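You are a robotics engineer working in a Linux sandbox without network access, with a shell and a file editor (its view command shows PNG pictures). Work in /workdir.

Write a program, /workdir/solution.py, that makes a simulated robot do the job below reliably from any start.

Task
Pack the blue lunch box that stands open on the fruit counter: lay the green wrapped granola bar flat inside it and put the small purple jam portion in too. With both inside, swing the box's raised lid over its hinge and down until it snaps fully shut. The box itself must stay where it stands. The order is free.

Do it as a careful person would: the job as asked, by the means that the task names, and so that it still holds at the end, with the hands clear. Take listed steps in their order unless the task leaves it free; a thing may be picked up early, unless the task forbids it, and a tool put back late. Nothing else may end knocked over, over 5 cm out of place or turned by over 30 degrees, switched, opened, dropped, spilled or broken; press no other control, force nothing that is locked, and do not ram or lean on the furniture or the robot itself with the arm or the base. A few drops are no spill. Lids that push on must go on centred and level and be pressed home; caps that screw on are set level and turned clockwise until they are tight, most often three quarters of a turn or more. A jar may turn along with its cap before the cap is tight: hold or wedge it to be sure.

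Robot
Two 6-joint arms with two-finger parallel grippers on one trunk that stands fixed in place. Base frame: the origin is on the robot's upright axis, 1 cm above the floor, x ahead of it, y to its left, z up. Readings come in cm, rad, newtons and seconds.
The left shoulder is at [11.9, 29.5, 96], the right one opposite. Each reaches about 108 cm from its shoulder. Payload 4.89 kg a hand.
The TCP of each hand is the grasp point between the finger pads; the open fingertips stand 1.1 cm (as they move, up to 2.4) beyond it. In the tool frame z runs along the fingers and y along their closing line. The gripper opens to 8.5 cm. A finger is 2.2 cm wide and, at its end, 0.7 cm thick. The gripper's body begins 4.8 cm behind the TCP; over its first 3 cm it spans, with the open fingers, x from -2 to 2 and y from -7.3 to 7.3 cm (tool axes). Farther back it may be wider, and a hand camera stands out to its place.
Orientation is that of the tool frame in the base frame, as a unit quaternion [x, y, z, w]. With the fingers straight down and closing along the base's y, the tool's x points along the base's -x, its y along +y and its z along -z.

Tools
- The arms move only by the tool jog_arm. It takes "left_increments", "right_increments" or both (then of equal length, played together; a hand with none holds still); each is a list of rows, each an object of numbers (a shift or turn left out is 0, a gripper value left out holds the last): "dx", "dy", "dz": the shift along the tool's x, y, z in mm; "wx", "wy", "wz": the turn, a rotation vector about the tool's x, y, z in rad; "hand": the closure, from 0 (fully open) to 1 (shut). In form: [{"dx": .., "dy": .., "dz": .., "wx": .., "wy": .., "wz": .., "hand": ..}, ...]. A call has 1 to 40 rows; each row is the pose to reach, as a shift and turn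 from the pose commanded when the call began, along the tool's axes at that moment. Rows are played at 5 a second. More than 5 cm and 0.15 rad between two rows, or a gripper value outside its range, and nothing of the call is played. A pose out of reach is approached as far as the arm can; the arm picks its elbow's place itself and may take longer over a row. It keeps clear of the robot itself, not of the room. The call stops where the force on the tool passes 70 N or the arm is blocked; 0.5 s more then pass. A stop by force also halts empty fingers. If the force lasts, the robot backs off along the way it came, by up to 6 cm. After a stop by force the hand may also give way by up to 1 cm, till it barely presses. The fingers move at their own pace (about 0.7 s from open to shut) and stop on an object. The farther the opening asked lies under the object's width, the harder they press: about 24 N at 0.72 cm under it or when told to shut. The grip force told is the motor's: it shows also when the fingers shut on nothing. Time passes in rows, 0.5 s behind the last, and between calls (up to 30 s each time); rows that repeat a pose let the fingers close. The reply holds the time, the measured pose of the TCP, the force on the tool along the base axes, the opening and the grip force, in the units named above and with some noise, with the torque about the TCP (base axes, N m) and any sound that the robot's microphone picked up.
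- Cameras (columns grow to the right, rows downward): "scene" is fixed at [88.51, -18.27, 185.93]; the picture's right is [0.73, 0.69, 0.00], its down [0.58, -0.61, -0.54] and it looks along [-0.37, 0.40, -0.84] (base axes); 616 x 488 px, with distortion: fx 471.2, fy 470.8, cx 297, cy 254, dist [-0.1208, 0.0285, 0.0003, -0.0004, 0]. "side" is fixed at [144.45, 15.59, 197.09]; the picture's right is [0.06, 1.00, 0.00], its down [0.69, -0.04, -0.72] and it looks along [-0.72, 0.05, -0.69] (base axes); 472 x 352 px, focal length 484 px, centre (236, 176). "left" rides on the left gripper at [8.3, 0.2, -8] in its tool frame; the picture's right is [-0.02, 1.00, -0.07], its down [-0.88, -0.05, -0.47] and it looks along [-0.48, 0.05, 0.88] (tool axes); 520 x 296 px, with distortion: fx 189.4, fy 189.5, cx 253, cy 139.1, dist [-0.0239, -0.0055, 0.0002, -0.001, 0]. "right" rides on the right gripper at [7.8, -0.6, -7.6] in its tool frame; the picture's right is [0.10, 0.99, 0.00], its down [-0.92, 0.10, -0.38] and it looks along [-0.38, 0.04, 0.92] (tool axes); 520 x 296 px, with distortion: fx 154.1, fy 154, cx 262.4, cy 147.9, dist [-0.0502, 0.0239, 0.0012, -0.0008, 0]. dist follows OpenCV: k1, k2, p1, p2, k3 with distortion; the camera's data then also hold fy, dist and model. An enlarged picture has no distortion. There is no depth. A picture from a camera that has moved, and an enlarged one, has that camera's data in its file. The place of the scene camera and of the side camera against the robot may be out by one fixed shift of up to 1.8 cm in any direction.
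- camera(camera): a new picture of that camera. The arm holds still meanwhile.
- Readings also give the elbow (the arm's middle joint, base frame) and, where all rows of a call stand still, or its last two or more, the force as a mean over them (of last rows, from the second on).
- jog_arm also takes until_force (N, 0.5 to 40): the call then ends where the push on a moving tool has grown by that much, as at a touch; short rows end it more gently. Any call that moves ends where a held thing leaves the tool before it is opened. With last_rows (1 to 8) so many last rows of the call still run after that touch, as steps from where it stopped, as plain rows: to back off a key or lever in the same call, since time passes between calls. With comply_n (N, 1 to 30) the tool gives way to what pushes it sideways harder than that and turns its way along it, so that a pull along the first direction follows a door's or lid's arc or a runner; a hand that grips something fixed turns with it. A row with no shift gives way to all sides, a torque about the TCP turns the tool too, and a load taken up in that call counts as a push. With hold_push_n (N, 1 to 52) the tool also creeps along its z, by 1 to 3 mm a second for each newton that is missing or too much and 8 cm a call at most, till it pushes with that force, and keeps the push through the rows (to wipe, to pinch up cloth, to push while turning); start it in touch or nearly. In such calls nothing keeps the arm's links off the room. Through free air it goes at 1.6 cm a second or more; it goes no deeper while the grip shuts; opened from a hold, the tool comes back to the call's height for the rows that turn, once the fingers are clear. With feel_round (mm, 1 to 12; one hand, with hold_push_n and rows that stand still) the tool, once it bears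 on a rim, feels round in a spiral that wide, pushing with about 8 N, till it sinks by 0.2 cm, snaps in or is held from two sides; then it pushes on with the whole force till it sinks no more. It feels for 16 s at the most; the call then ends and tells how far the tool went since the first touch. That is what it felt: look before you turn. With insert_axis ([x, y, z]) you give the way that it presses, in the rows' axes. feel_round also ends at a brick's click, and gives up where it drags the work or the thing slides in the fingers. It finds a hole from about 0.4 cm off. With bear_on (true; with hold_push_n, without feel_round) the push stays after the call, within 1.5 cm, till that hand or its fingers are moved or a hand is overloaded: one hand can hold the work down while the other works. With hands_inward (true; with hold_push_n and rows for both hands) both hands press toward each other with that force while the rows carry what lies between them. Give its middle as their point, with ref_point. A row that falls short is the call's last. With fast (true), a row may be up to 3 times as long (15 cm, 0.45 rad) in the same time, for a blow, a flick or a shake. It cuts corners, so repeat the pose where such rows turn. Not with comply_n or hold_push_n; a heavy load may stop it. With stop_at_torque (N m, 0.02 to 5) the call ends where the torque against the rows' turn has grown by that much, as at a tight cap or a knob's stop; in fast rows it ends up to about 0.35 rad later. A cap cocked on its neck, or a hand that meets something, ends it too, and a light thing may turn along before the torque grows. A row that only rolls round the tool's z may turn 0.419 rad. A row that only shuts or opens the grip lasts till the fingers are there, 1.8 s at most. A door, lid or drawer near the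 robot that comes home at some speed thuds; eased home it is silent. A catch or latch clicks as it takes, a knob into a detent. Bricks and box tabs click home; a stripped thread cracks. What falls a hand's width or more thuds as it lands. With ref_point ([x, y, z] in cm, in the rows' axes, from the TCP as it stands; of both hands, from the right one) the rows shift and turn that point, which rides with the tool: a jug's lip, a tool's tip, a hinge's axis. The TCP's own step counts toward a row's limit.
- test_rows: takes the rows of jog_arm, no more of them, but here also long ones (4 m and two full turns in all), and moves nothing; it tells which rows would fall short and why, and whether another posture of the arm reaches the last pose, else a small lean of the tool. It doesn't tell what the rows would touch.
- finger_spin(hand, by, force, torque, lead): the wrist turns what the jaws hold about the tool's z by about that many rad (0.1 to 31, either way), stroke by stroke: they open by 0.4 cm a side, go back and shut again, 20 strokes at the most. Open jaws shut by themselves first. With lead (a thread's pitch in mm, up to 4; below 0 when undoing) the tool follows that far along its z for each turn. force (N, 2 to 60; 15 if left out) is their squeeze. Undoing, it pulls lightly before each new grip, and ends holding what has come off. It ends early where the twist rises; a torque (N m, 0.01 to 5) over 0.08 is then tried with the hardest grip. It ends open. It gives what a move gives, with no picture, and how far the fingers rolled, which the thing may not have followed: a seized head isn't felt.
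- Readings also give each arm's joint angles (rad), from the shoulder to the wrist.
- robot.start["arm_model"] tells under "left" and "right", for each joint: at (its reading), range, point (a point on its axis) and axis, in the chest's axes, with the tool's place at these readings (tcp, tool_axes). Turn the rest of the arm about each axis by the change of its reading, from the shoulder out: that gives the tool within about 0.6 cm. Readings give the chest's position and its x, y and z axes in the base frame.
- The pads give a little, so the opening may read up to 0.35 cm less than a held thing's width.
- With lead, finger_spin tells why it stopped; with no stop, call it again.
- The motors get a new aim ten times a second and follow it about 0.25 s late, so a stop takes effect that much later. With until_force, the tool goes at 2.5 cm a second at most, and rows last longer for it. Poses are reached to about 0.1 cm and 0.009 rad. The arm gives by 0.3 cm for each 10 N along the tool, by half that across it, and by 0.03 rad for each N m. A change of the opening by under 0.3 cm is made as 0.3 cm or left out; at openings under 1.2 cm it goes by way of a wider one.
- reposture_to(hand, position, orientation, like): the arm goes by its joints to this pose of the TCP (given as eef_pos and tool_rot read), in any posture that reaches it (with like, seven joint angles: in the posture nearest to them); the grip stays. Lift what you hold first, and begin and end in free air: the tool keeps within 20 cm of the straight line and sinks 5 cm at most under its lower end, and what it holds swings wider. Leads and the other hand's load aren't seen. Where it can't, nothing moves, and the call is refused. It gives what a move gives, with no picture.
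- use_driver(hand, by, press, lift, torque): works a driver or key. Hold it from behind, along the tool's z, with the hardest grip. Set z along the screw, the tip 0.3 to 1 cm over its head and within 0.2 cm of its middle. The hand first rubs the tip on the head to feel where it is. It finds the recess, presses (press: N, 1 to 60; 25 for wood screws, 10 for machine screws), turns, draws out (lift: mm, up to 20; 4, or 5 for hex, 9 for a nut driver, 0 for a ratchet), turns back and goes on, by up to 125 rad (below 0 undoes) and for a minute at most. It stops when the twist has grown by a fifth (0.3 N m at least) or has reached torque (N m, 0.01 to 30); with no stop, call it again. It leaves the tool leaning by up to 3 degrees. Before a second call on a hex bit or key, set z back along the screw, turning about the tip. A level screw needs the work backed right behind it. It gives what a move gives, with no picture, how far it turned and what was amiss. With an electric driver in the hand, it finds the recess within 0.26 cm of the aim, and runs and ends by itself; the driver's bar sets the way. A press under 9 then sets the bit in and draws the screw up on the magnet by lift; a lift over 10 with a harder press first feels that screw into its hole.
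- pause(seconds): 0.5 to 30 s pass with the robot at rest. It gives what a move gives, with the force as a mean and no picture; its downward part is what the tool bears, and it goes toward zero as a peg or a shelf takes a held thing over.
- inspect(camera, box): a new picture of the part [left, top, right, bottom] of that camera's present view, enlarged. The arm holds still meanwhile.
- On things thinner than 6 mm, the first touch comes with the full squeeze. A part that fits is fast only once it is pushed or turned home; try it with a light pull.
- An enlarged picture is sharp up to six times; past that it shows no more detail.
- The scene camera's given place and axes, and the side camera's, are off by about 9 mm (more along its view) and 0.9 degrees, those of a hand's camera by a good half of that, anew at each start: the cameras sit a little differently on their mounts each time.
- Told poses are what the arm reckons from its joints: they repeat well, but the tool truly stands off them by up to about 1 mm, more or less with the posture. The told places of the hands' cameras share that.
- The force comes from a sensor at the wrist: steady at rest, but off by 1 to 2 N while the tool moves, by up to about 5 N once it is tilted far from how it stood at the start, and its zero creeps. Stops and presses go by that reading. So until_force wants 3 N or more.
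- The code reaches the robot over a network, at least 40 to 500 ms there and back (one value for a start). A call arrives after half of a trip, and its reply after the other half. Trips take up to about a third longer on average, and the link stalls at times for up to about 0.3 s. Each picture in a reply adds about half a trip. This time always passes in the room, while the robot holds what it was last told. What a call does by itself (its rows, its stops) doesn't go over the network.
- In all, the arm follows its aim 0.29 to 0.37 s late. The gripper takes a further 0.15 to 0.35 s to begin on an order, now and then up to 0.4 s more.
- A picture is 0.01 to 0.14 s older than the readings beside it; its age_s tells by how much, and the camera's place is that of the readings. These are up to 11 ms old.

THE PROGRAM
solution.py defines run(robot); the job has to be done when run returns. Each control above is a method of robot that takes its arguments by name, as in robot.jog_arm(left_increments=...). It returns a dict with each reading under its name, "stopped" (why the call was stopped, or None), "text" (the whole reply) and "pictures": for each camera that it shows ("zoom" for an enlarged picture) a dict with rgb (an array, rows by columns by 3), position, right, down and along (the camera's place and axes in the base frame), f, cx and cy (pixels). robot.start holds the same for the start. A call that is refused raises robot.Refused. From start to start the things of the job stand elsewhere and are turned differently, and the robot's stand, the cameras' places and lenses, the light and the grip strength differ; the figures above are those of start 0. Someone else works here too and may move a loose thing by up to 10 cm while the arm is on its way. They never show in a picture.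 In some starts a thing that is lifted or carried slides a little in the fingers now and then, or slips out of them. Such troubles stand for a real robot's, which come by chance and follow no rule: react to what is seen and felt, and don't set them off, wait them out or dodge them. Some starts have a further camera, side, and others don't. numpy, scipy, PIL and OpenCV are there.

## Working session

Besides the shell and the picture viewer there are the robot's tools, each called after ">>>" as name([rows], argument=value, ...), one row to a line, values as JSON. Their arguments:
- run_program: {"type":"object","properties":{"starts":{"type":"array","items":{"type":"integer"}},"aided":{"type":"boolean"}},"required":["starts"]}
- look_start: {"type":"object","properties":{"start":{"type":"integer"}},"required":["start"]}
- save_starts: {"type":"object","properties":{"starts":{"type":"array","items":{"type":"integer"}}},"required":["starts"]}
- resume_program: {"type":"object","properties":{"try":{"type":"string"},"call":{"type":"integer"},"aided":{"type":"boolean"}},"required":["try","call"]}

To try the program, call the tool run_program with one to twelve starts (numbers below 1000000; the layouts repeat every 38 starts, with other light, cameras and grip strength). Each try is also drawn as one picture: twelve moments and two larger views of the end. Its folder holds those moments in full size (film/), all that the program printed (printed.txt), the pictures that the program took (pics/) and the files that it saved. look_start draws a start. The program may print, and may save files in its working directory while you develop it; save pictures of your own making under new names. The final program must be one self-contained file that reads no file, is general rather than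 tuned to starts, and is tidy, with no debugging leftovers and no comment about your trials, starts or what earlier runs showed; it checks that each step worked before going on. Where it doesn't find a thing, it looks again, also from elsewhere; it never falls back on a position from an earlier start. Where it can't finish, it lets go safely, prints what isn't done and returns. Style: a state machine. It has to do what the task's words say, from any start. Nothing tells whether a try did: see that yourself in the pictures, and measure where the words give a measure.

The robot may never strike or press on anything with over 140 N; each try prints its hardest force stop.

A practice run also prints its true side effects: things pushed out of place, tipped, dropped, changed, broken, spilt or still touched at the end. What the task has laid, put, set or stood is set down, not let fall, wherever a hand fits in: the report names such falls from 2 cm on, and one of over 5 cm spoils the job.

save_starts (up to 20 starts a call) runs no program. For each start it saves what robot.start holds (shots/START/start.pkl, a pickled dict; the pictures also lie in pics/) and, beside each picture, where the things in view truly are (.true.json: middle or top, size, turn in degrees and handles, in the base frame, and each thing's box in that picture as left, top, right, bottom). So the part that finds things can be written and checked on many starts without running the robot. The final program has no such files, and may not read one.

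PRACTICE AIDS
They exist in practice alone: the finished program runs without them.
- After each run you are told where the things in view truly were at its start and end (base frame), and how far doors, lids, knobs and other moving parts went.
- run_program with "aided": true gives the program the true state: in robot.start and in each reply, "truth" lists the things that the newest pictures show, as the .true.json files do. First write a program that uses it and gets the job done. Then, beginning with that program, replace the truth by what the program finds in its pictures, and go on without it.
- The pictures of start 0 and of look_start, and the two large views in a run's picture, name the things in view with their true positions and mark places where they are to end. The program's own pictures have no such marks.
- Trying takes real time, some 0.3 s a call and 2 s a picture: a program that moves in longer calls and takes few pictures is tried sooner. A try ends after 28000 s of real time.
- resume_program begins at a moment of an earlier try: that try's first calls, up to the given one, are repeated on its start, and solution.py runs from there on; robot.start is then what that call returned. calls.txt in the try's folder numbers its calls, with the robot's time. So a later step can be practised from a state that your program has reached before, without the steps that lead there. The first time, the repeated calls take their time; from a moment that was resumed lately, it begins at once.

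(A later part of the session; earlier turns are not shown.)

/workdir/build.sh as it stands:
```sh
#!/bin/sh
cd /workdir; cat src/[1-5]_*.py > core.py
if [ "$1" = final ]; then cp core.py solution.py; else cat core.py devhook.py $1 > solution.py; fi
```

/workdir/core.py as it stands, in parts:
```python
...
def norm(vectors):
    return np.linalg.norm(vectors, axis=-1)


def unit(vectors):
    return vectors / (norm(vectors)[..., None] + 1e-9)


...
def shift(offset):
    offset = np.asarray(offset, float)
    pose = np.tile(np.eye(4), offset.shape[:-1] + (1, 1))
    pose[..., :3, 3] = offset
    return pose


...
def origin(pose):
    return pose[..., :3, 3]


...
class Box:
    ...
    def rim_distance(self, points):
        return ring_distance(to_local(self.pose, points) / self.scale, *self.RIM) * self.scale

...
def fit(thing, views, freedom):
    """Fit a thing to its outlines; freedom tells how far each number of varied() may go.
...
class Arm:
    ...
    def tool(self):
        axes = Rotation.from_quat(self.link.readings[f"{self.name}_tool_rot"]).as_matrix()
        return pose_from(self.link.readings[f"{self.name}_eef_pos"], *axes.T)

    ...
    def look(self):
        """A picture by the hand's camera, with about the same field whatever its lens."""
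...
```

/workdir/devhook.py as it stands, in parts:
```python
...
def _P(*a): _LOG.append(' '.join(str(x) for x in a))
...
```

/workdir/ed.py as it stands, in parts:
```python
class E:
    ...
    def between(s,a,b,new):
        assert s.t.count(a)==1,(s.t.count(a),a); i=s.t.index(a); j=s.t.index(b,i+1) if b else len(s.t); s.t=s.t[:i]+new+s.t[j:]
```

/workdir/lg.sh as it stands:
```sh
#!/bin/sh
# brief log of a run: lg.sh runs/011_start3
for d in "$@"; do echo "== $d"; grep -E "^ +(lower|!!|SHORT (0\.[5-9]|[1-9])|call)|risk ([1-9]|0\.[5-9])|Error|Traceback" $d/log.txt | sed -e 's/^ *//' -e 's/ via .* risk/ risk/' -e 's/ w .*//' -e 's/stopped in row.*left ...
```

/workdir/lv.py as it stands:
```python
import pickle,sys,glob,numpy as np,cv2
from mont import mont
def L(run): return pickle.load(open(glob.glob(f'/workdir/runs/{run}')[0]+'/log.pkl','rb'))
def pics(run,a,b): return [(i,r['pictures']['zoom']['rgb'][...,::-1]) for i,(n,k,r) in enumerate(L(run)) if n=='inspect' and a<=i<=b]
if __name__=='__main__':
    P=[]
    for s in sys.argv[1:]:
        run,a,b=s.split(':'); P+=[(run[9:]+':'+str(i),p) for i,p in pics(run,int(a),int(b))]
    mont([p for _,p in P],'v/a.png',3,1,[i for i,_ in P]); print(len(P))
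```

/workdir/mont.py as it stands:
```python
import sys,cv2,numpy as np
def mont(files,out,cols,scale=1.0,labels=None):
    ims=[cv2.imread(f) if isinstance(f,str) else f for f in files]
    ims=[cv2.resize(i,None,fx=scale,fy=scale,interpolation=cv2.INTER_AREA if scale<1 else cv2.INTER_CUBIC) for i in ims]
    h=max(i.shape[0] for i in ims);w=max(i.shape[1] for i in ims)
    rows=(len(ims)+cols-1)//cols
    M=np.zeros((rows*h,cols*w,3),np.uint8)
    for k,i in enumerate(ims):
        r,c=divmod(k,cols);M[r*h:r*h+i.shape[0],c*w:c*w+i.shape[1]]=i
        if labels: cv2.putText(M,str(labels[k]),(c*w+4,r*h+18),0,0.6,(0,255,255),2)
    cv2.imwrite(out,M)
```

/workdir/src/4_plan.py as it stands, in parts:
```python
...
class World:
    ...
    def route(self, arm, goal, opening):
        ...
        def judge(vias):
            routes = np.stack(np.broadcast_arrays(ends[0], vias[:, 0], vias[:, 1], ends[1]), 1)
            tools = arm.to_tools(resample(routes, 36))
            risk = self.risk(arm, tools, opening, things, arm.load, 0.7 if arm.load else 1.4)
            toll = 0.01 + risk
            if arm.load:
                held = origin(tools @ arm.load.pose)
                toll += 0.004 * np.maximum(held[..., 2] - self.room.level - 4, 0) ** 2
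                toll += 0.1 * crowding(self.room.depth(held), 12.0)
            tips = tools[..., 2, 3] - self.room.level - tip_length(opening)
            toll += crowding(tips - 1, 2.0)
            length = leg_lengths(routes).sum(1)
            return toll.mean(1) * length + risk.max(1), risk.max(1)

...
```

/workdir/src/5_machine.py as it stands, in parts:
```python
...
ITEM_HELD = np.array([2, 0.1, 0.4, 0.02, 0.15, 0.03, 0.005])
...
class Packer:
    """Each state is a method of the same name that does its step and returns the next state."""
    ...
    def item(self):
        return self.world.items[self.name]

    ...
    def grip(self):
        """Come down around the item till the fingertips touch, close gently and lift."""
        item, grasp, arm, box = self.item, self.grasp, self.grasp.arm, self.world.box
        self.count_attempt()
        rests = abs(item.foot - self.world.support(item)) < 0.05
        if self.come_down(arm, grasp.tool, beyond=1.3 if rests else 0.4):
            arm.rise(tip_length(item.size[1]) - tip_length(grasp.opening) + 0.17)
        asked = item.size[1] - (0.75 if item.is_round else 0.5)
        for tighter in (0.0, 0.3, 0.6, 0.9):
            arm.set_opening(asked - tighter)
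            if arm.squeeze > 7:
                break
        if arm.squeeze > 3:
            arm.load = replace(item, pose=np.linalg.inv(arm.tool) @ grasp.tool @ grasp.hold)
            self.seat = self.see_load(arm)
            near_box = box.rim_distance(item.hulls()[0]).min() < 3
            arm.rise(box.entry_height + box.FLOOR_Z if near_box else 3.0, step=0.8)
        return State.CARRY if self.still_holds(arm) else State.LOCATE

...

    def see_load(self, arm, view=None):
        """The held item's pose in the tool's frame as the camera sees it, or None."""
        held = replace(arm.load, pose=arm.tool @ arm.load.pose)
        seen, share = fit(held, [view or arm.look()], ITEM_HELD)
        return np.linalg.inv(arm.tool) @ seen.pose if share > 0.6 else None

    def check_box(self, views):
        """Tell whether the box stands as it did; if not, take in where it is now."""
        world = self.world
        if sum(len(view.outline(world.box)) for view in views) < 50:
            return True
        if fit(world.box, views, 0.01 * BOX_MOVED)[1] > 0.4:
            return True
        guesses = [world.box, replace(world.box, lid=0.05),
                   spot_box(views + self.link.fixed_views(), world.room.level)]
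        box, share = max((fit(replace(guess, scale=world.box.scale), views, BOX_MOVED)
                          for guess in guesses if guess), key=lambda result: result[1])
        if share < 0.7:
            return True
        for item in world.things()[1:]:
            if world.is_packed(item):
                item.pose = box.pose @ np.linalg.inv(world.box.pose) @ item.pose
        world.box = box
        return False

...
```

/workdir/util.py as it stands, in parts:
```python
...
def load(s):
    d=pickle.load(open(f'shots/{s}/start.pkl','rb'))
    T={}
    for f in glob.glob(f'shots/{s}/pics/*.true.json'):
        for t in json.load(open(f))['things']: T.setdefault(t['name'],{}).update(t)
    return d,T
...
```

```bash
cd /workdir; for d in runs/015_*; do echo == $d; awk '/^DRAG/{f=1} f&&/drag from|lower|call|!!/{print substr($0,1,150)} f&&/fit 2 (gra|jam)/{print substr($0,index($0,"|")); f=0} /DROP/{print}' $d/log.txt; done; ./lg.sh runs/015_*
```

```text
== runs/015_start1
DRAG_CLEAR t=41 call 25 cpu 13
   !! drag from [77.4  4.6 94.9] way [2. 0. 0.]
   lower -0.04 w 0.0 sq 12.4
LOCATE t=75 call 32 cpu 14
| true [79.6, 4.7, 95.0] -173.0 [12.3, 3.9] 0
   !! DROP gra at -3.5 -> [-6.3  0.1  3.6] tilt 22
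DRAG_CLEAR t=124 call 56 cpu 18
   !! drag from [73.  38.3 97.5] way [-3.5  2.   0. ]
   lower 0.3 w 0.0 sq 19.0
LOCATE t=148 call 62 cpu 19
| true [72.0, 39.7, 95.4] -56.0 [12.3, 3.9] 0
DRAG_CLEAR t=153 call 66 cpu 19
   !! drag from [71.6 19.3 94.9] way [2. 0. 0.]
   lower -0.05 w 0.0 sq 13.7
LOCATE t=179 call 73 cpu 20
| true [72.1, 19.4, 95.0] -16.0 [4.3, 4.3] 0
   !! DROP jam at -1.2 -> [-6.1  1.7  2.9] tilt 180
== runs/015_start13
DRAG_CLEAR t=48 call 29 cpu 10
   !! drag from [ 71.8 -11.4  94.8] way [2. 0. 0.]
   lower 0.11 w 0.0 sq 18.2
LOCATE t=78 call 36 cpu 11
| true [73.8, -11.3, 94.8] 171.0 [11.6, 3.7] 0
   !! DROP gra at -2.5 -> [-3.  -2.2  1.2] tilt 0
DRAG_CLEAR t=149 call 70 cpu 18
   !! drag from [73.4 15.2 94.8] way [2. 0. 0.]
   lower 0.09 w 0.0 sq 12.1
LOCATE t=172 call 77 cpu 18
| true [75.3, 15.2, 94.9] -158.0 [4.1, 4.1] 0
   !! DROP jam at -1.5 -> [-0.4 -5.2  3.5] tilt 64
== runs/015_start30
DRAG_CLEAR t=51 call 29 cpu 13
   !! drag from [97.5  5.2 94.8] way [2. 0. 0.]
   lower -0.11 w 0.0 sq 27.8
LOCATE t=87 call 36 cpu 15
| true [99.4, 5.1, 94.7] -52.0 [11.8, 3.8] 0
   !! DROP gra at -0.8 -> [-1.3 -1.8  1. ] tilt 180
DRAG_CLEAR t=180 call 77 cpu 26
   !! drag from [ 89.  -20.2  94.9] way [2. 0. 0.]
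   lower -0.23 w 0.0 sq 27.1
LOCATE t=211 call 86 cpu 27
| true [90.9, -20.2, 94.7] -97.0 [4.1, 4.1] 0
   !! DROP jam at 0.1 -> [-12.6  -6.8   0.7] tilt 180
== runs/015_start1
!! drag from [77.4  4.6 94.9] way [2. 0. 0.];lower -0.04;lower -0.35;!! DROP gra at -3.5 -> [-6.3  0.1  3.6] tilt 22;!! drag from [73.  38.3 97.5] way [-3.5  2.   0. ];lower 0.3;SHORT 2.41 0.009 left [69.6 40.4 98.6] lean 0 roll 86 for left [ 69.6  40.3 101. ] lean 0 roll 86 [-0.185, 0.365, 0.0, 1.541, 1.906, 1.573, -1.501];!! drag from [71.6 19.3 94.9] way [2. 0. 0.];lower -0.05;lower -0.34;lower -0.37;!! DROP jam at -1.2 -> [-6.1  1.7  2.9] tilt 180;lower 0.53;call 126 ['heard: click'];lower -0.0;
== runs/015_start13
!! drag from [ 71.8 -11.4  94.8] way [2. 0. 0.];lower 0.11;lower 1.25;!! Setback('the left hand met something on its way down');lower -0.35;!! DROP gra at -2.5 -> [-3.  -2.2  1.2] tilt 0;!! drag from [73.4 15.2 94.8] way [2. 0. 0.];lower 0.09;lower -0.41;!! DROP jam at -1.5 -> [-0.4 -5.2  3.5] tilt 64;lower 0.45;call 115 ['heard: click'];lower -0.1;
== runs/015_start30
!! drag from [97.5  5.2 94.8] way [2. 0. 0.];lower -0.11;lower -0.4;call 49 ['SLIP;lower -0.42;!! DROP gra at -0.8 -> [-1.3 -1.8  1. ] tilt 180;!! drag from [ 89.  -20.2  94.9] way [2. 0. 0.];lower -0.23;lower -0.58;!! over 4.30 rim 3.79;lower -0.0;lower -0.49;!! DROP jam at 0.1 -> [-12.6  -6.8   0.7] tilt 180;lower -0.34;call 153 ['SLIP;lower 0.35;call 173 ['heard: click'];lower -0.16;
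```

```bash
cd /workdir; grep -n -B6 -A3 "met something" runs/015_start13/log.txt | cut -c1-170; python3 -c "
from lv import *
l=L('015_start13')
for i in range(40,56):
    n,k,r=l[i]
    if n=='jog_arm': print(i,len(k['left_increments']),k.get('until_force'),k['left_increments'][0].get('hand'),r['clock'],r['left_eef_pos'],r['left_contact_force'],r['left_grip_width'],r['left_grasp_force'],(r['stopped'] or '')[:100])
"
```

```text
26-   SHORT 0.27 0.009 right [ 36.2 -30.2 124.1] lean 0 roll -3 for right [ 36. -30. 124.] lean 0 roll -3 [-0.058, -0.417, 0.0, 1.635, 1.211, 1.566, -0.056]
27-   route left [ 73.4 -11.2 102.2] lean 12 roll -21 via [ 49.  23. 117.] [ 61.   6. 109.] risk 0.00
28-   fit 1 gra [ 73.8  -11.26  94.76] yaw 170.8 tilt 0.0 size [11.67  3.74] share 1.00 | true [73.8, -11.3, 94.8] 171.0 [11.6, 3.7] 0
29-GRIP t=94 call 44 cpu 13
30-   SHORT 0.25 0.009 left [ 73.5 -11.2  97.8] lean 12 roll -21 for left [ 73.4 -11.2  97.6] lean 12 roll -21 [0.536, 0.845, 0.0, 0.845, 1.883, 1.655, 0.367]
31-   lower 1.25 w 5.24 sq 0.1
32:   !! Setback('the left hand met something on its way down')
33-LOCATE t=102 call 47 cpu 13
34-   route left [ 72.1  -5.6 106.5] lean 14 roll -113 via [ 73.  -9. 104.] [ 73.  -7. 105.] risk 0.00
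35-   route left [ 78.5  -1.1 106. ] lean 14 roll -140 via [ 74.  -4. 106.] [ 76.  -3. 106.] risk 0.00Traceback (most recent call last):
  File "<string>", line 6, in <module>
    if n=='jog_arm': print(i,len(k['left_increments']),k.get('until_force'),k['left_increments'][0].get('hand'),r['clock'],r['left_eef_pos'],r['left_contact_force'],r['left_grip_width'],r['left_grasp_force'],(r['stopped'] or '')[:100])
                                 ~^^^^^^^^^^^^^^^^^^^
KeyError: 'left_increments'
```

```bash
cd /workdir; python3 -c "
from lv import *
l=L('015_start13')
for i in range(42,58):
    n,k,r=l[i]
    if n=='jog_arm' and 'left_increments' in k: print(i,len(k['left_increments']),k.get('until_force'),k['left_increments'][0].get('hand'),r['clock'],r['left_eef_pos'],r['left_contact_force'],r['left_grip_width'],r['left_grasp_force'],(r['stopped'] or '')[:130])
print([{a:round(b,3) for a,b in x.items()} for x in l[46][1]['left_increments'][:2]])
print([{a:round(b,3) for a,b in x.items()} for x in l[45][1]['left_increments'][-3:]])
"
```

```text
43 23 None 0.38792495243068514 94.5 [73.43, -11.17, 102.22] [0.2, 0.5, 0.1] 5.24 0.0 
45 13 4.5 None 98.2 [73.49, -11.22, 97.81] [0.8, -0.8, 3.5] 5.24 0.6 
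46 20 3.5 None 99.8 [73.48, -11.23, 97.82] [1.1, -0.3, 2.0] 5.24 0.1 stopped in row 5 (left hand): the force on the tool changed by as much as was asked; the commanded pose now lies on the row's line
47 7 None None 102.0 [73.44, -11.16, 102.15] [0.8, -0.3, 0.2] 5.24 0.2 
48 17 None 0.0 106.2 [72.14, -5.59, 106.45] [1.0, 0.6, 0.1] 8.53 0.0 
50 8 None 0.0 108.9 [78.48, -1.1, 105.98] [0.5, -0.5, 0.7] 8.53 0.0 
52 22 None 0.3869917141790523 116.2 [77.51, -8.16, 102.23] [0.1, 0.1, 0.4] 5.24 0.0 
54 13 4.5 None 119.9 [77.4, -8.05, 97.6] [0.7, 0.5, 0.0] 5.24 0.2 
55 19 3.5 None 123.1 [77.39, -8.04, 96.21] [0.3, 0.6, 1.4] 5.24 0.1 stopped in row 13 (left hand): the force on the tool changed by as much as was asked; the commanded pose now lies on the row's lin
56 4 None None 124.7 [77.39, -8.04, 96.57] [1.1, 0.3, 0.2] 5.24 0.0 
57 4 None 0.6193119702716195 126.9 [77.38, -8.04, 96.59] [1.0, 0.6, 0.5] 3.56 9.5 
[{'dx': 0.12, 'dy': -0.003, 'dz': 0.496, 'wx': 0.0, 'wy': 0.0, 'wz': -0.0}, {'dx': 0.359, 'dy': -0.008, 'dz': 1.488, 'wx': 0.001, 'wy': 0.0, 'wz': -0.0}]
[{'dx': 9.447, 'dy': -0.173, 'dz': 44.002, 'wx': -0.003, 'wy': 0.002, 'wz': 0.001}, {'dx': 9.77, 'dy': -0.168, 'dz': 45.51, 'wx': -0.003, 'wy': 0.002, 'wz': 0.001}, {'dx': 9.77, 'dy': -0.168, 'dz': 45.51, 'wx': -0.003, 'wy': 0.002, 'wz': 0.001}]
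```

```bash
cd /workdir; python3 -c "
from lv import *
l=L('015_start13')
for i in (43,45,46,47): print(l[i][2]['left_ft_torque'],l[i][2]['left_contact_force'],l[i][2]['left_elbow'])
import cv2
from mont import mont
mont([l[0][2]['pictures']['scene']['rgb'][...,::-1],l[44][2]['pictures']['zoom']['rgb'][...,::-1]],'v/a.png',2,1,['scene','44'])
"; ls runs/015_start13/film
```

```text
[-0.11, 0.05, 0.0] [0.2, 0.5, 0.1] [32.7, 25.5, 124.7]
[0.17, 0.07, 0.05] [0.8, -0.8, 3.5] [32.99, 25.2, 124.2]
[0.1, 0.11, 0.02] [1.1, -0.3, 2.0] [32.99, 25.2, 124.2]
[0.03, 0.12, 0.01] [0.8, -0.3, 0.2] [32.7, 25.4, 124.62]
00_0s.png
01_19s.png
02_35s.png
03_68s.png
04_88s.png
05_100s.png
06_123s.png
07_143s.png
08_172s.png
09_206s.png
10_234s.png
11_273s.png
```

View /workdir/v/a.png

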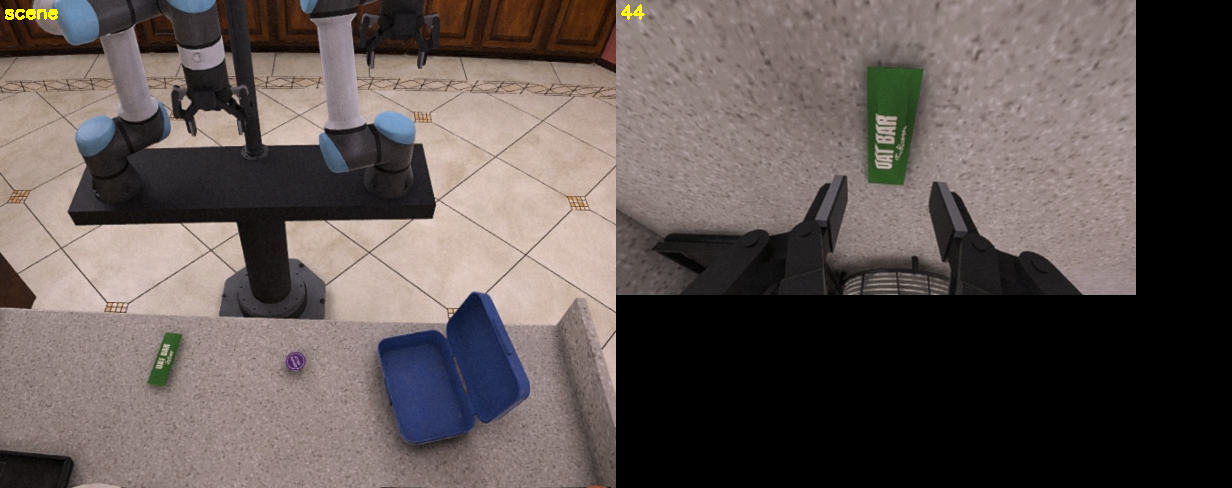

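```bash
cd /workdir; cat > tmp1.py <<'EOF'
from ed import E
with E('src/5_machine.py') as e:
    e.r('''            self.seat = self.see_load(arm)
''','''            self.seat = self.see_load(arm, arm.look())
            if self.seat is not None and norm(origin(self.seat) - origin(arm.load.pose)) > 0.7:
                arm.load.pose = self.seat
''')
    e.between('    def see_load(self, arm, view=None):','    def check_box','''    def see_load(self, arm, view):
        """The held item's pose in the tool's frame as the camera sees it, or None."""
        offsets = np.array([0, -1, 1, -2, 2]) * arm.load.size[0] / 6
        fits = [fit(replace(arm.load, pose=arm.tool @ arm.load.pose @ shift(offset * X)), [view],
                    ITEM_HELD) for offset in offsets]
        seen, share = fits[np.argmax([share for _, share in fits] - 0.015 * np.abs(offsets))]
        return np.linalg.inv(arm.tool) @ seen.pose if share > 0.6 else None

''')
with E('src/4_plan.py') as e:
    e.r('''                toll += 0.004 * np.maximum(held[..., 2] - self.room.level - 4, 0) ** 2
''','''                height = held[..., 2] - arm.load.size[2] / 2 - self.box.floor
                toll += 0.004 * np.maximum(height - 2.8, 0) ** 2
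                toll += (0.3 * np.maximum(height - self.box.entry_height, 0)
                         * (self.box.rim_distance(held) < 1))
''')
EOF
python3 tmp1.py; cat > t_off.py <<'EOF'
def _tamper(p,spy):
    g=Packer.grip; done=set(); sgn=1 if int(abs(sum(spy.start['left_eef_pos'])*100))%2 else -1
    def grip(self):
        if self.name not in done:
            done.add(self.name); d=sgn*(1.0 if self.item.is_round else 3.8)
            self.grasp.tool=shift(d*unit(self.grasp.tool[:3,0]*[1,1,0]))@self.grasp.tool; _P('   !! offset',d)
        r=g(self); a=self.grasp.arm
        if a.load: a.look(); _P('   !! load err',(origin(a.tool@a.load.pose)-spy.T[self.name]['centre']).round(2))
        return r
    Packer.grip=grip
EOF
./build.sh t_off.py
```

```text
(no output)
```

>>> run_program(starts=[12,17,34], aided=true)

```text
start 12: the program ran to its end; ended at 277 s after 94 calls; force stops 0; side effects: none; picture: runs/016_start12/film.png
truly, at the start (base frame, cm): granola bar middle [85.2, -42.3, 94.2], turned -110.0 degrees; lunch box top [78.3, 20.3, 93.9], turned 82.0 degrees; jam portion middle [66.9, -32.2, 94.3], turned 75.0 degrees; lunch box lid middle [66.8, 21.9, 104.9], turned to 105.0 degrees (shut 0.0, open 105.0)
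truly, at the end (base frame, cm): granola bar middle [78.9, 18.3, 94.6], turned 64.0 degrees; lunch box top [78.3, 20.3, 93.9], turned 82.0 degrees; jam portion middle [76.2, 25.9, 94.7], turned -98.0 degrees; lunch box lid middle [78.5, 20.2, 100.4], turned to -0.0 degrees (shut 0.0, open 105.0)
truly, parts that move: lunch box lid turns from 0 (shut) to 105 (open) degrees: 105 at the start, -0 to 105 on the way, -0 at the end; fork lever slides from 0 (shut) to 18 (open) mm: -0 at the start, -0 to -0 on the way, -0 at the end; spoon lever slides from 0 (shut) to 18 (open) mm: -0 at the start, -0 to -0 on the way, -0 at the end; cutlery drawer slides from 0 (shut) to 360 (open) mm: 0 at the start, 0 to 0 on the way, 0 at the end; bowl drawer slides from 0 (shut) to 360 (open) mm: 0 at the start, 0 to 0 on the way, 0 at the end; fruit drawer slides from 0 (shut) to 360 (open) mm: 0 at the start, 0 to 0 on the way, 0 at the end
Done: the bar and the jam are in the box, and its lid is snapped shut.
SUR CHO APP GRI CAR SET LOC CHO APP GRI CAR SET LOC CHO SWI CHE PRE

start 17: the program ran to its end; ended at 233 s after 94 calls; force stops 0; side effects: none; picture: runs/016_start17/film.png
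truly, at the start (base frame, cm): granola bar middle [83.7, -14.3, 95.3], turned 7.0 degrees; lunch box top [72.4, 36.4, 94.8], turned -81.0 degrees; jam portion middle [61.9, 2.9, 95.4], turned 104.0 degrees; lunch box lid middle [83.6, 38.2, 105.6], turned to 105.0 degrees (shut 0.0, open 105.0); lunch box middle [72.4, 36.4, 96.6], turned -81.0 degrees
truly, at the end (base frame, cm): granola bar middle [70.8, 38.9, 95.7], turned 99.0 degrees; lunch box top [72.4, 36.4, 94.8], turned -81.0 degrees; jam portion middle [73.7, 30.0, 95.8], turned 82.0 degrees; lunch box lid middle [72.2, 36.3, 101.2], turned to -0.0 degrees (shut 0.0, open 105.0)
truly, parts that move: lunch box lid turns from 0 (shut) to 105 (open) degrees: 105 at the start, -0 to 105 on the way, -0 at the end; spoon lever slides from 0 (shut) to 18 (open) mm: -0 at the start, -0 to -0 on the way, -0 at the end; fork lever slides from 0 (shut) to 18 (open) mm: -0 at the start, -0 to -0 on the way, -0 at the end; cutlery drawer slides from 0 (shut) to 360 (open) mm: 0 at the start, 0 to 0 on the way, 0 at the end; bowl drawer slides from 0 (shut) to 360 (open) mm: 0 at the start, 0 to 0 on the way, 0 at the end; fruit drawer slides from 0 (shut) to 360 (open) mm: 0 at the start, 0 to 0 on the way, 0 at the end
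Done: the bar and the jam are in the box, and its lid is snapped shut.
SUR CHO APP GRI CAR SET LOC CHO APP GRI CAR SET LOC CHO SWI CHE PRE

start 34: the program ran to its end; ended at 344 s after 144 calls; force stops 0; side effects: none; picture: runs/016_start34/film.png
truly, at the start (base frame, cm): granola bar middle [61.6, -32.7, 94.6], turned -49.0 degrees; lunch box top [78.5, 24.1, 94.2], turned 14.0 degrees; jam portion middle [83.0, -16.7, 94.7], turned -117.0 degrees; lunch box lid middle [76.1, 34.1, 104.0], turned to 105.0 degrees (shut 0.0, open 105.0); lunch box middle [78.5, 24.1, 95.8], turned 14.0 degrees
truly, at the end (base frame, cm): granola bar middle [77.0, 22.9, 95.0], turned -4.0 degrees; lunch box top [78.5, 24.1, 94.2], turned 14.0 degrees; jam portion middle [81.6, 27.4, 95.1], turned 108.0 degrees; lunch box lid middle [78.6, 23.8, 100.0], turned to -0.0 degrees (shut 0.0, open 105.0)
truly, parts that move: lunch box lid turns from 0 (shut) to 105 (open) degrees: 105 at the start, -0 to 105 on the way, -0 at the end; bowl drawer slides from 0 (shut) to 360 (open) mm: 0 at the start, 0 to 0 on the way, 0 at the end; cutlery drawer slides from 0 (shut) to 360 (open) mm: 0 at the start, 0 to 0 on the way, 0 at the end; spoon lever slides from 0 (shut) to 18 (open) mm: -0 at the start, -0 to -0 on the way, -0 at the end; fruit drawer slides from 0 (shut) to 360 (open) mm: 0 at the start, 0 to 0 on the way, 0 at the end
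The granola bar slipped from the fingers.
The granola bar slipped from the fingers.
The jam portion slipped from the fingers.
Done: the bar and the jam are in the box, and its lid is snapped shut.
SUR CHO APP GRI LOC CHO APP GRI CAR LOC CHO APP GRI CAR SET LOC CHO APP GRI CAR LOC CHO APP GRI CAR SET LOC CHO SWI CHE PRE
```

```bash
cd /workdir; ./lg.sh runs/016_*; grep -E "^[A-Z]|open|SLIP|left the" runs/016_start34/log.txt | cut -c1-100 | tr '\n' ';' | sed 's/  */ /g'
```

```text
== runs/016_start12
route right [ 85.8 -39.3 101.8] lean 24 roll -69 risk 1.77;!! offset 3.8;lower -0.51;!! load err [-0.12  0.2  -0.22];route right [ 79.3  19.1 101.6] lean 24 roll 147 risk 8.78;!! over 5.30 rim 4.09;lower -0.57;!! offset 1.0;lower -0.5;!! load err [-0.29  0.26  0.19];!! over 4.60 rim 4.09;lower 0.06;lower 0.5;call 90 ['heard: click'];lower -0.05;
== runs/016_start17
!! offset 3.8;lower -0.3;!! load err [-0.88 -0.09  0.02];!! over 4.70 rim 4.02;lower 0.16;!! offset 1.0;lower -0.41;!! load err [ 0.04  0.03 -0.09];!! over 4.70 rim 4.02;lower -0.0;lower 0.48;call 89 ['heard: click'];lower -0.04;
== runs/016_start34
!! offset 3.8;lower -0.44;call 35 ['SLIP;lower -0.44;!! load err [-0.07  0.16  0.06];call 52 ['SLIP;lower -0.46;!! load err [-0.03  0.01  0.08];!! over 4.80 rim 3.63;lower -0.06;!! offset 1.0;lower -0.48;!! load err [-0.1   0.04  0.08];call 95 ['SLIP;lower -0.48;!! load err [ 0.06 -0.04 -0.04];!! over 4.80 rim 3.63;lower -0.04;lower 0.34;call 139 ['heard: click'];lower -0.15;
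SURVEY t=0 call 0 cpu 1;CHOOSE t=48 call 26 cpu 11;APPROACH t=48 call 26 cpu 11;GRIP t=66 call 29 cpu 12; open 3.26 -> 3.6 9.6; call 35 ['stopped in row 7 (left hand): the held thing left the tool; the commanded pose is now t; open 4.56 -> 4.59 0.0;LOCATE t=86 call 37 cpu 13;CHOOSE t=96 call 41 cpu 14;APPROACH t=96 call 41 cpu 14;GRIP t=105 call 44 cpu 16; open 3.26 -> 3.6 9.7;CARRY t=119 call 51 cpu 16; call 52 ['stopped in row 20 (left hand): the held thing left the tool; the commanded pose is now ; open 4.56 -> 4.56 0.2;LOCATE t=129 call 54 cpu 17;CHOOSE t=143 call 61 cpu 18;APPROACH t=143 call 61 cpu 18;GRIP t=148 call 63 cpu 19; open 3.28 -> 3.6 9.2;CARRY t=162 call 70 cpu 19;SET_DOWN t=168 call 73 cpu 20; open 4.58 -> 4.62 0.0;LOCATE t=183 call 79 cpu 20;CHOOSE t=190 call 84 cpu 21;APPROACH t=190 call 84 cpu 21;GRIP t=198 call 87 cpu 22; open 3.66 -> 4.25 12.1;CARRY t=213 call 94 cpu 23; call 95 ['stopped in row 11 (left hand): the held thing left the tool; the commanded pose is now ; open 5.21 -> 5.24 0.0;LOCATE t=221 call 97 cpu 23;CHOOSE t=233 call 105 cpu 24;APPROACH t=233 call 105 cpu 24;GRIP t=240 call 107 cpu 24; open 3.68 -> 4.11 10.5;CARRY t=255 call 114 cpu 25;SET_DOWN t=260 call 116 cpu 25; open 5.23 -> 5.2 0.0;LOCATE t=275 call 122 cpu 26;CHOOSE t=283 call 126 cpu 27;SWING_LID t=283 call 126 cpu 27; open 0.00 -> 0.0 17.7;CHECK_LID t=308 call 131 cpu 28;PRESS_LID t=316 call 135 cpu 28;
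```

```bash
cd /workdir; ./build.sh
```

```text
(no output)
```

>>> run_program(starts=[116,122,123,125,128,129,130,133,134,135,136,137])

```text
start 116: the program ran to its end; ended at 254 s after 115 calls; force stops 0; side effects: none; picture: runs/017_start116/film.png
truly, at the start (base frame, cm): granola bar middle [84.0, -25.1, 95.2], turned -86.0 degrees; lunch box top [69.7, 27.9, 94.7], turned 105.0 degrees; jam portion middle [74.3, -9.6, 95.2], turned 34.0 degrees; lunch box lid middle [58.9, 25.1, 105.3], turned to 105.0 degrees (shut 0.0, open 105.0)
truly, at the end (base frame, cm): granola bar middle [70.5, 27.3, 95.6], turned 87.0 degrees; lunch box top [69.7, 27.9, 94.7], turned 105.0 degrees; jam portion middle [66.2, 32.2, 95.6], turned -119.0 degrees; lunch box lid middle [70.0, 28.0, 101.0], turned to -0.0 degrees (shut 0.0, open 105.0)
truly, parts that move: lunch box lid turns from 0 (shut) to 105 (open) degrees: 105 at the start, -0 to 105 on the way, -0 at the end; spoon lever slides from 0 (shut) to 18 (open) mm: -0 at the start, -0 to -0 on the way, -0 at the end; fork lever slides from 0 (shut) to 18 (open) mm: -0 at the start, -0 to -0 on the way, -0 at the end; cutlery drawer slides from 0 (shut) to 360 (open) mm: 0 at the start, 0 to 0 on the way, 0 at the end; bowl drawer slides from 0 (shut) to 360 (open) mm: 0 at the start, 0 to 0 on the way, 0 at the end; fruit drawer slides from 0 (shut) to 360 (open) mm: 0 at the start, 0 to 0 on the way, 0 at the end
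Trying again: the granola bar can't be placed as it is held.
Done: the bar and the jam are in the box, and its lid is snapped shut.
SUR CHO APP GRI CAR SET LOC CHO APP GRI CAR SET LOC CHO APP APP GRI CAR SET LOC CHO SWI CHE PRE

start 122: the program ran to its end; ended at 258 s after 101 calls; force stops 0; side effects: none; picture: runs/017_start122/film.png
truly, at the start (base frame, cm): granola bar middle [70.3, -12.3, 94.4], turned -34.0 degrees; lunch box top [76.1, 12.9, 94.0], turned 38.0 degrees; jam portion middle [57.5, -24.5, 94.4], turned -97.0 degrees; lunch box lid middle [69.7, 21.1, 103.9], turned to 105.0 degrees (shut 0.0, open 105.0)
truly, at the end (base frame, cm): granola bar middle [75.4, 11.1, 94.8], turned 20.0 degrees; lunch box top [76.1, 12.9, 94.0], turned 38.0 degrees; jam portion middle [77.5, 17.1, 94.8], turned 61.0 degrees; lunch box lid middle [76.3, 12.7, 99.8], turned to -0.0 degrees (shut 0.0, open 105.0)
truly, parts that move: lunch box lid turns from 0 (shut) to 105 (open) degrees: 105 at the start, -0 to 105 on the way, -0 at the end; bowl drawer slides from 0 (shut) to 360 (open) mm: 0 at the start, 0 to 0 on the way, 0 at the end; cutlery drawer slides from 0 (shut) to 360 (open) mm: 0 at the start, 0 to 0 on the way, 0 at the end; spoon lever slides from 0 (shut) to 18 (open) mm: -0 at the start, -0 to -0 on the way, -0 at the end; fork lever slides from 0 (shut) to 18 (open) mm: -0 at the start, -0 to -0 on the way, -0 at the end; fruit drawer slides from 0 (shut) to 360 (open) mm: 0 at the start, 0 to 0 on the way, 0 at the end
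Done: the bar and the jam are in the box, and its lid is snapped shut.
SUR CHO APP LOC CHO APP GRI CAR SET LOC CHO APP GRI CAR SET LOC CHO SWI CHE PRE

start 123: the program ran to its end; ended at 225 s after 94 calls; force stops 0; side effects: none; picture: runs/017_start123/film.png
truly, at the start (base frame, cm): granola bar middle [69.3, -29.3, 94.9], turned -118.0 degrees; lunch box top [80.5, 19.9, 94.5], turned 44.0 degrees; jam portion middle [68.9, -1.1, 94.9], turned 107.0 degrees; lunch box lid middle [72.7, 28.1, 105.2], turned to 105.0 degrees (shut 0.0, open 105.0)
truly, at the end (base frame, cm): granola bar middle [78.9, 18.5, 95.3], turned 62.0 degrees; lunch box top [80.5, 19.9, 94.5], turned 44.0 degrees; jam portion middle [85.6, 20.7, 95.3], turned 107.0 degrees; lunch box lid middle [80.7, 19.7, 100.9], turned to -0.0 degrees (shut 0.0, open 105.0)
truly, parts that move: lunch box lid turns from 0 (shut) to 105 (open) degrees: 105 at the start, -0 to 105 on the way, -0 at the end; cutlery drawer slides from 0 (shut) to 360 (open) mm: 0 at the start, 0 to 0 on the way, 0 at the end; spoon lever slides from 0 (shut) to 18 (open) mm: -0 at the start, -0 to -0 on the way, -0 at the end; fork lever slides from 0 (shut) to 18 (open) mm: -0 at the start, -0 to -0 on the way, -0 at the end; bowl drawer slides from 0 (shut) to 360 (open) mm: 0 at the start, 0 to 0 on the way, 0 at the end; fruit drawer slides from 0 (shut) to 360 (open) mm: 0 at the start, 0 to 0 on the way, 0 at the end
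Done: the bar and the jam are in the box, and its lid is snapped shut.
SUR CHO APP GRI CAR SET LOC CHO APP LOC CHO APP GRI CAR SET LOC CHO SWI CHE PRE

start 125: the program ran to its end; ended at 233 s after 93 calls; force stops 0; side effects: none; picture: runs/017_start125/film.png
truly, at the start (base frame, cm): granola bar middle [77.6, -30.9, 94.8], turned -28.0 degrees; lunch box top [81.8, 23.2, 94.4], turned 68.0 degrees; jam portion middle [74.8, -0.8, 94.9], turned -3.0 degrees; lunch box lid middle [71.8, 27.2, 104.6], turned to 105.0 degrees (shut 0.0, open 105.0)
truly, at the end (base frame, cm): granola bar middle [83.1, 22.6, 95.2], turned 56.0 degrees; lunch box top [81.8, 23.2, 94.4], turned 68.0 degrees; jam portion middle [80.4, 27.4, 95.3], turned 122.0 degrees; lunch box lid middle [82.0, 23.2, 100.5], turned to -0.0 degrees (shut 0.0, open 105.0)
truly, parts that move: lunch box lid turns from 0 (shut) to 105 (open) degrees: 105 at the start, -0 to 105 on the way, -0 at the end; cutlery drawer slides from 0 (shut) to 360 (open) mm: 0 at the start, 0 to 0 on the way, 0 at the end; spoon lever slides from 0 (shut) to 18 (open) mm: -0 at the start, -0 to -0 on the way, -0 at the end; fork lever slides from 0 (shut) to 18 (open) mm: -0 at the start, -0 to -0 on the way, -0 at the end; bowl drawer slides from 0 (shut) to 360 (open) mm: 0 at the start, 0 to 0 on the way, 0 at the end; fruit drawer slides from 0 (shut) to 360 (open) mm: 0 at the start, 0 to 0 on the way, 0 at the end
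Done: the bar and the jam are in the box, and its lid is snapped shut.
SUR CHO APP GRI CAR SET LOC CHO APP GRI CAR SET LOC CHO SWI CHE PRE

start 128: the program ran to its end; ended at 502 s after 198 calls; force stops 0; side effects: none; picture: runs/017_start128/film.png
truly, at the start (base frame, cm): granola bar middle [77.3, -28.0, 94.9], turned 39.0 degrees; lunch box top [80.4, 16.1, 94.4], turned -12.0 degrees; jam portion middle [65.9, -16.8, 95.0], turned -140.0 degrees; lunch box lid middle [82.5, 26.3, 104.3], turned to 105.0 degrees (shut 0.0, open 105.0)
truly, at the end (base frame, cm): granola bar middle [81.4, 14.7, 95.3], turned -172.0 degrees; lunch box top [80.4, 16.2, 94.4], turned -12.0 degrees; jam portion middle [77.8, 18.5, 95.3], turned 87.0 degrees; lunch box lid middle [82.6, 26.4, 104.3], turned to 105.0 degrees (shut 0.0, open 105.0)
truly, parts that move: lunch box lid turns from 0 (shut) to 105 (open) degrees: 105 at the start, 105 to 105 on the way, 105 at the end; spoon lever slides from 0 (shut) to 18 (open) mm: -0 at the start, -0 to -0 on the way, -0 at the end; cutlery drawer slides from 0 (shut) to 360 (open) mm: 0 at the start, 0 to 0 on the way, 0 at the end; fork lever slides from 0 (shut) to 18 (open) mm: -0 at the start, -0 to -0 on the way, -0 at the end; bowl drawer slides from 0 (shut) to 360 (open) mm: 0 at the start, 0 to 0 on the way, 0 at the end; fruit drawer slides from 0 (shut) to 360 (open) mm: 0 at the start, 0 to 0 on the way, 0 at the end
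The jam portion slipped from the fingers.
Trying again: the left hand met something on its way down.
Trying again: the left hand met something on its way down.
Trying again: the left hand met something on its way down.
Trying again: the left hand met something on its way down.
Trying again: the left hand met something on its way down.
Trying again: the left hand met something on its way down.
Trying again: the left hand met something on its way down.
Trying again: the left hand met something on its way down.
Trying again: the left hand met something on its way down.
Trying again: the left hand met something on its way down.
Trying again: the left hand met something on its way down.
Trying again: the left hand met something on its way down.
Stopping: the left hand met something on its way down.
Not done: the lid isn't shut.
SUR CHO APP GRI CAR SET LOC CHO APP GRI LOC CHO APP GRI CAR LOC CHO APP GRI CAR SET CAR SET CAR SET CAR SET CAR SET CAR SET CAR SET CAR SET CAR SET CAR SET CAR SET CAR SET CAR SET

start 129: the program ran to its end; ended at 282 s after 127 calls; force stops 0; side effects: none; picture: runs/017_start129/film.png
truly, at the start (base frame, cm): granola bar middle [88.8, -22.0, 93.5], turned 123.0 degrees; lunch box top [73.3, 21.7, 93.1], turned 175.0 degrees; jam portion middle [73.4, -30.7, 93.5], turned -5.0 degrees; lunch box lid middle [72.3, 10.4, 103.8], turned to 105.0 degrees (shut 0.0, open 105.0)
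truly, at the end (base frame, cm): granola bar middle [71.0, 22.5, 93.9], turned -166.0 degrees; lunch box top [73.3, 21.7, 93.1], turned 175.0 degrees; jam portion middle [77.2, 18.8, 93.9], turned -115.0 degrees; lunch box lid middle [73.3, 22.0, 99.4], turned to -0.0 degrees (shut 0.0, open 105.0)
truly, parts that move: lunch box lid turns from 0 (shut) to 105 (open) degrees: 105 at the start, -0 to 105 on the way, -0 at the end; spoon lever slides from 0 (shut) to 18 (open) mm: -0 at the start, -0 to -0 on the way, -0 at the end; fruit drawer slides from 0 (shut) to 360 (open) mm: 0 at the start, 0 to 0 on the way, 0 at the end; bowl drawer slides from 0 (shut) to 360 (open) mm: 0 at the start, 0 to 0 on the way, 0 at the end; cutlery drawer slides from 0 (shut) to 360 (open) mm: 0 at the start, 0 to 0 on the way, 0 at the end
Done: the bar and the jam are in the box, and its lid is snapped shut.
SUR CHO APP LOC CHO APP GRI CAR SET LOC CHO APP GRI CAR SET LOC CHO APP GRI CAR SET LOC CHO SWI CHE PRE

start 130: the program ran to its end; ended at 364 s after 153 calls; force stops 0; side effects: lunch box was pushed out of place; picture: runs/017_start130/film.png
truly, at the start (base frame, cm): granola bar middle [67.8, -24.2, 94.8], turned -158.0 degrees; lunch box top [76.2, 26.3, 94.4], turned 44.0 degrees; jam portion middle [82.7, -20.5, 94.9], turned -26.0 degrees; lunch box lid middle [67.8, 35.0, 105.9], turned to 105.0 degrees (shut 0.0, open 105.0); lunch box middle [76.2, 26.3, 96.3], turned 44.0 degrees
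truly, at the end (base frame, cm): granola bar middle [68.3, 33.5, 95.2], turned 74.0 degrees; lunch box top [69.5, 34.4, 94.4], turned 57.0 degrees; jam portion middle [74.2, 35.3, 95.3], turned -12.0 degrees; lunch box lid middle [69.7, 34.2, 101.2], turned to -0.0 degrees (shut 0.0, open 105.0); lunch box middle [69.5, 34.4, 96.3], turned 57.0 degrees
truly, parts that move: lunch box lid turns from 0 (shut) to 105 (open) degrees: 105 at the start, -0 to 105 on the way, -0 at the end; cutlery drawer slides from 0 (shut) to 360 (open) mm: 0 at the start, 0 to 0 on the way, 0 at the end; spoon lever slides from 0 (shut) to 18 (open) mm: -0 at the start, -0 to -0 on the way, -0 at the end; bowl drawer slides from 0 (shut) to 360 (open) mm: 0 at the start, 0 to 0 on the way, 0 at the end; fruit drawer slides from 0 (shut) to 360 (open) mm: 0 at the start, 0 to 0 on the way, 0 at the end; fork lever slides from 0 (shut) to 18 (open) mm: -0 at the start, -0 to -0 on the way, -0 at the end
Trying again: the right hand met something on its way down.
Trying again: the granola bar can't be placed as it is held.
Done: the bar and the jam are in the box, and its lid is snapped shut.
SUR CHO APP GRI CAR SET CAR SET LOC CHO APP DRA LOC CHO APP GRI CAR SET LOC CHO APP LOC CHO APP GRI CAR SET LOC CHO APP GRI CAR SET LOC CHO SWI CHE PRE

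start 133: the program ran to its end; ended at 210 s after 93 calls; force stops 0; side effects: none; picture: runs/017_start133/film.png
truly, at the start (base frame, cm): granola bar middle [72.6, -27.5, 94.3], turned 121.0 degrees; lunch box top [81.0, 19.3, 93.9], turned 84.0 degrees; jam portion middle [76.1, -9.2, 94.2], turned 68.0 degrees; lunch box lid middle [69.8, 20.5, 104.5], turned to 105.0 degrees (shut 0.0, open 105.0)
truly, at the end (base frame, cm): granola bar middle [82.1, 21.3, 94.7], turned 96.0 degrees; lunch box top [80.9, 19.3, 93.9], turned 84.0 degrees; jam portion middle [77.4, 16.1, 94.7], turned -14.0 degrees; lunch box lid middle [81.2, 19.3, 100.2], turned to -0.0 degrees (shut 0.0, open 105.0)
truly, parts that move: lunch box lid turns from 0 (shut) to 105 (open) degrees: 105 at the start, -0 to 105 on the way, -0 at the end; spoon lever slides from 0 (shut) to 18 (open) mm: -0 at the start, -0 to -0 on the way, -0 at the end; cutlery drawer slides from 0 (shut) to 360 (open) mm: 0 at the start, 0 to 0 on the way, 0 at the end; fork lever slides from 0 (shut) to 18 (open) mm: -0 at the start, -0 to -0 on the way, -0 at the end; bowl drawer slides from 0 (shut) to 360 (open) mm: 0 at the start, 0 to 0 on the way, 0 at the end
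Done: the bar and the jam are in the box, and its lid is snapped shut.
SUR CHO APP GRI CAR SET LOC CHO APP GRI CAR SET LOC CHO SWI CHE PRE

start 134: the program ran to its end; ended at 196 s after 86 calls; force stops 0; side effects: none; picture: runs/017_start134/film.png
truly, at the start (base frame, cm): granola bar middle [68.7, -10.9, 93.4], turned -156.0 degrees; lunch box top [73.7, 14.7, 93.0], turned 0.0 degrees; jam portion middle [66.7, -0.8, 93.5], turned -27.0 degrees; lunch box lid middle [73.8, 25.6, 103.3], turned to 105.0 degrees (shut 0.0, open 105.0)
truly, at the end (base frame, cm): granola bar middle [75.9, 14.2, 93.8], turned -162.0 degrees; lunch box top [73.7, 14.7, 93.0], turned 0.0 degrees; jam portion middle [70.2, 17.7, 93.9], turned 107.0 degrees; lunch box lid middle [73.7, 14.4, 99.1], turned to -0.0 degrees (shut 0.0, open 105.0)
truly, parts that move: lunch box lid turns from 0 (shut) to 105 (open) degrees: 105 at the start, -0 to 105 on the way, -0 at the end; bowl drawer slides from 0 (shut) to 360 (open) mm: 0 at the start, 0 to 0 on the way, 0 at the end; cutlery drawer slides from 0 (shut) to 360 (open) mm: 0 at the start, 0 to 0 on the way, 0 at the end; fruit drawer slides from 0 (shut) to 360 (open) mm: 0 at the start, 0 to 0 on the way, 0 at the end
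Done: the bar and the jam are in the box, and its lid is snapped shut.
SUR CHO APP GRI CAR SET LOC CHO APP GRI CAR SET LOC CHO SWI CHE PRE

start 135: the program ran to its end; ended at 231 s after 98 calls; force stops 0; side effects: none; picture: runs/017_start135/film.png
truly, at the start (base frame, cm): granola bar middle [74.2, -13.3, 94.0], turned 19.0 degrees; lunch box top [76.6, 12.7, 93.5], turned 61.0 degrees; jam portion middle [84.0, -3.8, 93.9], turned 169.0 degrees; lunch box lid middle [67.0, 18.0, 104.0], turned to 105.0 degrees (shut 0.0, open 105.0)
truly, at the end (base frame, cm): granola bar middle [76.5, 10.4, 94.4], turned -136.0 degrees; lunch box top [76.6, 12.7, 93.5], turned 61.0 degrees; jam portion middle [75.4, 16.3, 94.3], turned -9.0 degrees; lunch box lid middle [76.8, 12.6, 99.7], turned to -0.0 degrees (shut 0.0, open 105.0)
truly, parts that move: lunch box lid turns from 0 (shut) to 105 (open) degrees: 105 at the start, -0 to 105 on the way, -0 at the end; bowl drawer slides from 0 (shut) to 360 (open) mm: 0 at the start, 0 to 0 on the way, 0 at the end; cutlery drawer slides from 0 (shut) to 360 (open) mm: 0 at the start, 0 to 0 on the way, 0 at the end; fruit drawer slides from 0 (shut) to 360 (open) mm: 0 at the start, 0 to 0 on the way, 0 at the end
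Done: the bar and the jam are in the box, and its lid is snapped shut.
SUR CHO APP GRI CAR SET LOC CHO APP GRI CAR SET LOC CHO SWI CHE PRE

start 136: the program ran to its end; ended at 211 s after 90 calls; force stops 0; side effects: none; picture: runs/017_start136/film.png
truly, at the start (base frame, cm): granola bar middle [71.5, -35.1, 93.7], turned 120.0 degrees; lunch box top [71.2, 14.6, 93.2], turned 67.0 degrees; jam portion middle [80.8, -10.4, 93.7], turned -171.0 degrees; lunch box lid middle [61.4, 18.8, 103.3], turned to 105.0 degrees (shut 0.0, open 105.0); lunch box middle [71.2, 14.6, 94.9], turned 67.0 degrees
truly, at the end (base frame, cm): granola bar middle [72.0, 13.2, 94.0], turned -125.0 degrees; lunch box top [71.2, 14.6, 93.2], turned 67.0 degrees; jam portion middle [70.0, 18.7, 94.1], turned -2.0 degrees; lunch box lid middle [71.4, 14.5, 99.2], turned to -0.0 degrees (shut 0.0, open 105.0)
truly, parts that move: lunch box lid turns from 0 (shut) to 105 (open) degrees: 105 at the start, -0 to 105 on the way, -0 at the end; spoon lever slides from 0 (shut) to 18 (open) mm: -0 at the start, -0 to -0 on the way, -0 at the end; cutlery drawer slides from 0 (shut) to 360 (open) mm: 0 at the start, 0 to 0 on the way, 0 at the end; fork lever slides from 0 (shut) to 18 (open) mm: -0 at the start, -0 to -0 on the way, -0 at the end; bowl drawer slides from 0 (shut) to 360 (open) mm: 0 at the start, 0 to 0 on the way, 0 at the end; fruit drawer slides from 0 (shut) to 360 (open) mm: 0 at the start, 0 to 0 on the way, 0 at the end
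Done: the bar and the jam are in the box, and its lid is snapped shut.
SUR CHO APP GRI CAR SET LOC CHO APP GRI CAR SET LOC CHO SWI CHE PRE

start 137: the program ran to its end; ended at 357 s after 133 calls; force stops 0; side effects: none; picture: runs/017_start137/film.png
truly, at the start (base frame, cm): granola bar middle [83.5, -12.8, 94.6], turned 27.0 degrees; lunch box top [77.4, 27.5, 94.2], turned 172.0 degrees; jam portion middle [64.3, -11.5, 94.7], turned 88.0 degrees; lunch box lid middle [75.9, 16.7, 104.5], turned to 105.0 degrees (shut 0.0, open 105.0); lunch box middle [77.4, 27.5, 95.9], turned 172.0 degrees
truly, at the end (base frame, cm): granola bar middle [75.6, 28.2, 95.0], turned 11.0 degrees; lunch box top [77.4, 27.5, 94.2], turned 172.0 degrees; jam portion middle [80.3, 24.2, 95.1], turned 32.0 degrees; lunch box lid middle [77.4, 27.7, 100.3], turned to -0.0 degrees (shut 0.0, open 105.0)
truly, parts that move: lunch box lid turns from 0 (shut) to 105 (open) degrees: 105 at the start, -0 to 105 on the way, -0 at the end; spoon lever slides from 0 (shut) to 18 (open) mm: -0 at the start, -0 to -0 on the way, -0 at the end; fork lever slides from 0 (shut) to 18 (open) mm: -0 at the start, -0 to -0 on the way, -0 at the end; cutlery drawer slides from 0 (shut) to 360 (open) mm: 0 at the start, 0 to 0 on the way, 0 at the end; bowl drawer slides from 0 (shut) to 360 (open) mm: 0 at the start, 0 to 0 on the way, 0 at the end; fruit drawer slides from 0 (shut) to 360 (open) mm: 0 at the start, 0 to 0 on the way, 0 at the end
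The granola bar slipped from the fingers.
Done: the bar and the jam are in the box, and its lid is snapped shut.
SUR CHO APP LOC CHO APP GRI CAR SET LOC CHO APP GRI LOC CHO APP GRI CAR SET LOC CHO APP GRI CAR SET LOC CHO SWI CHE PRE
```

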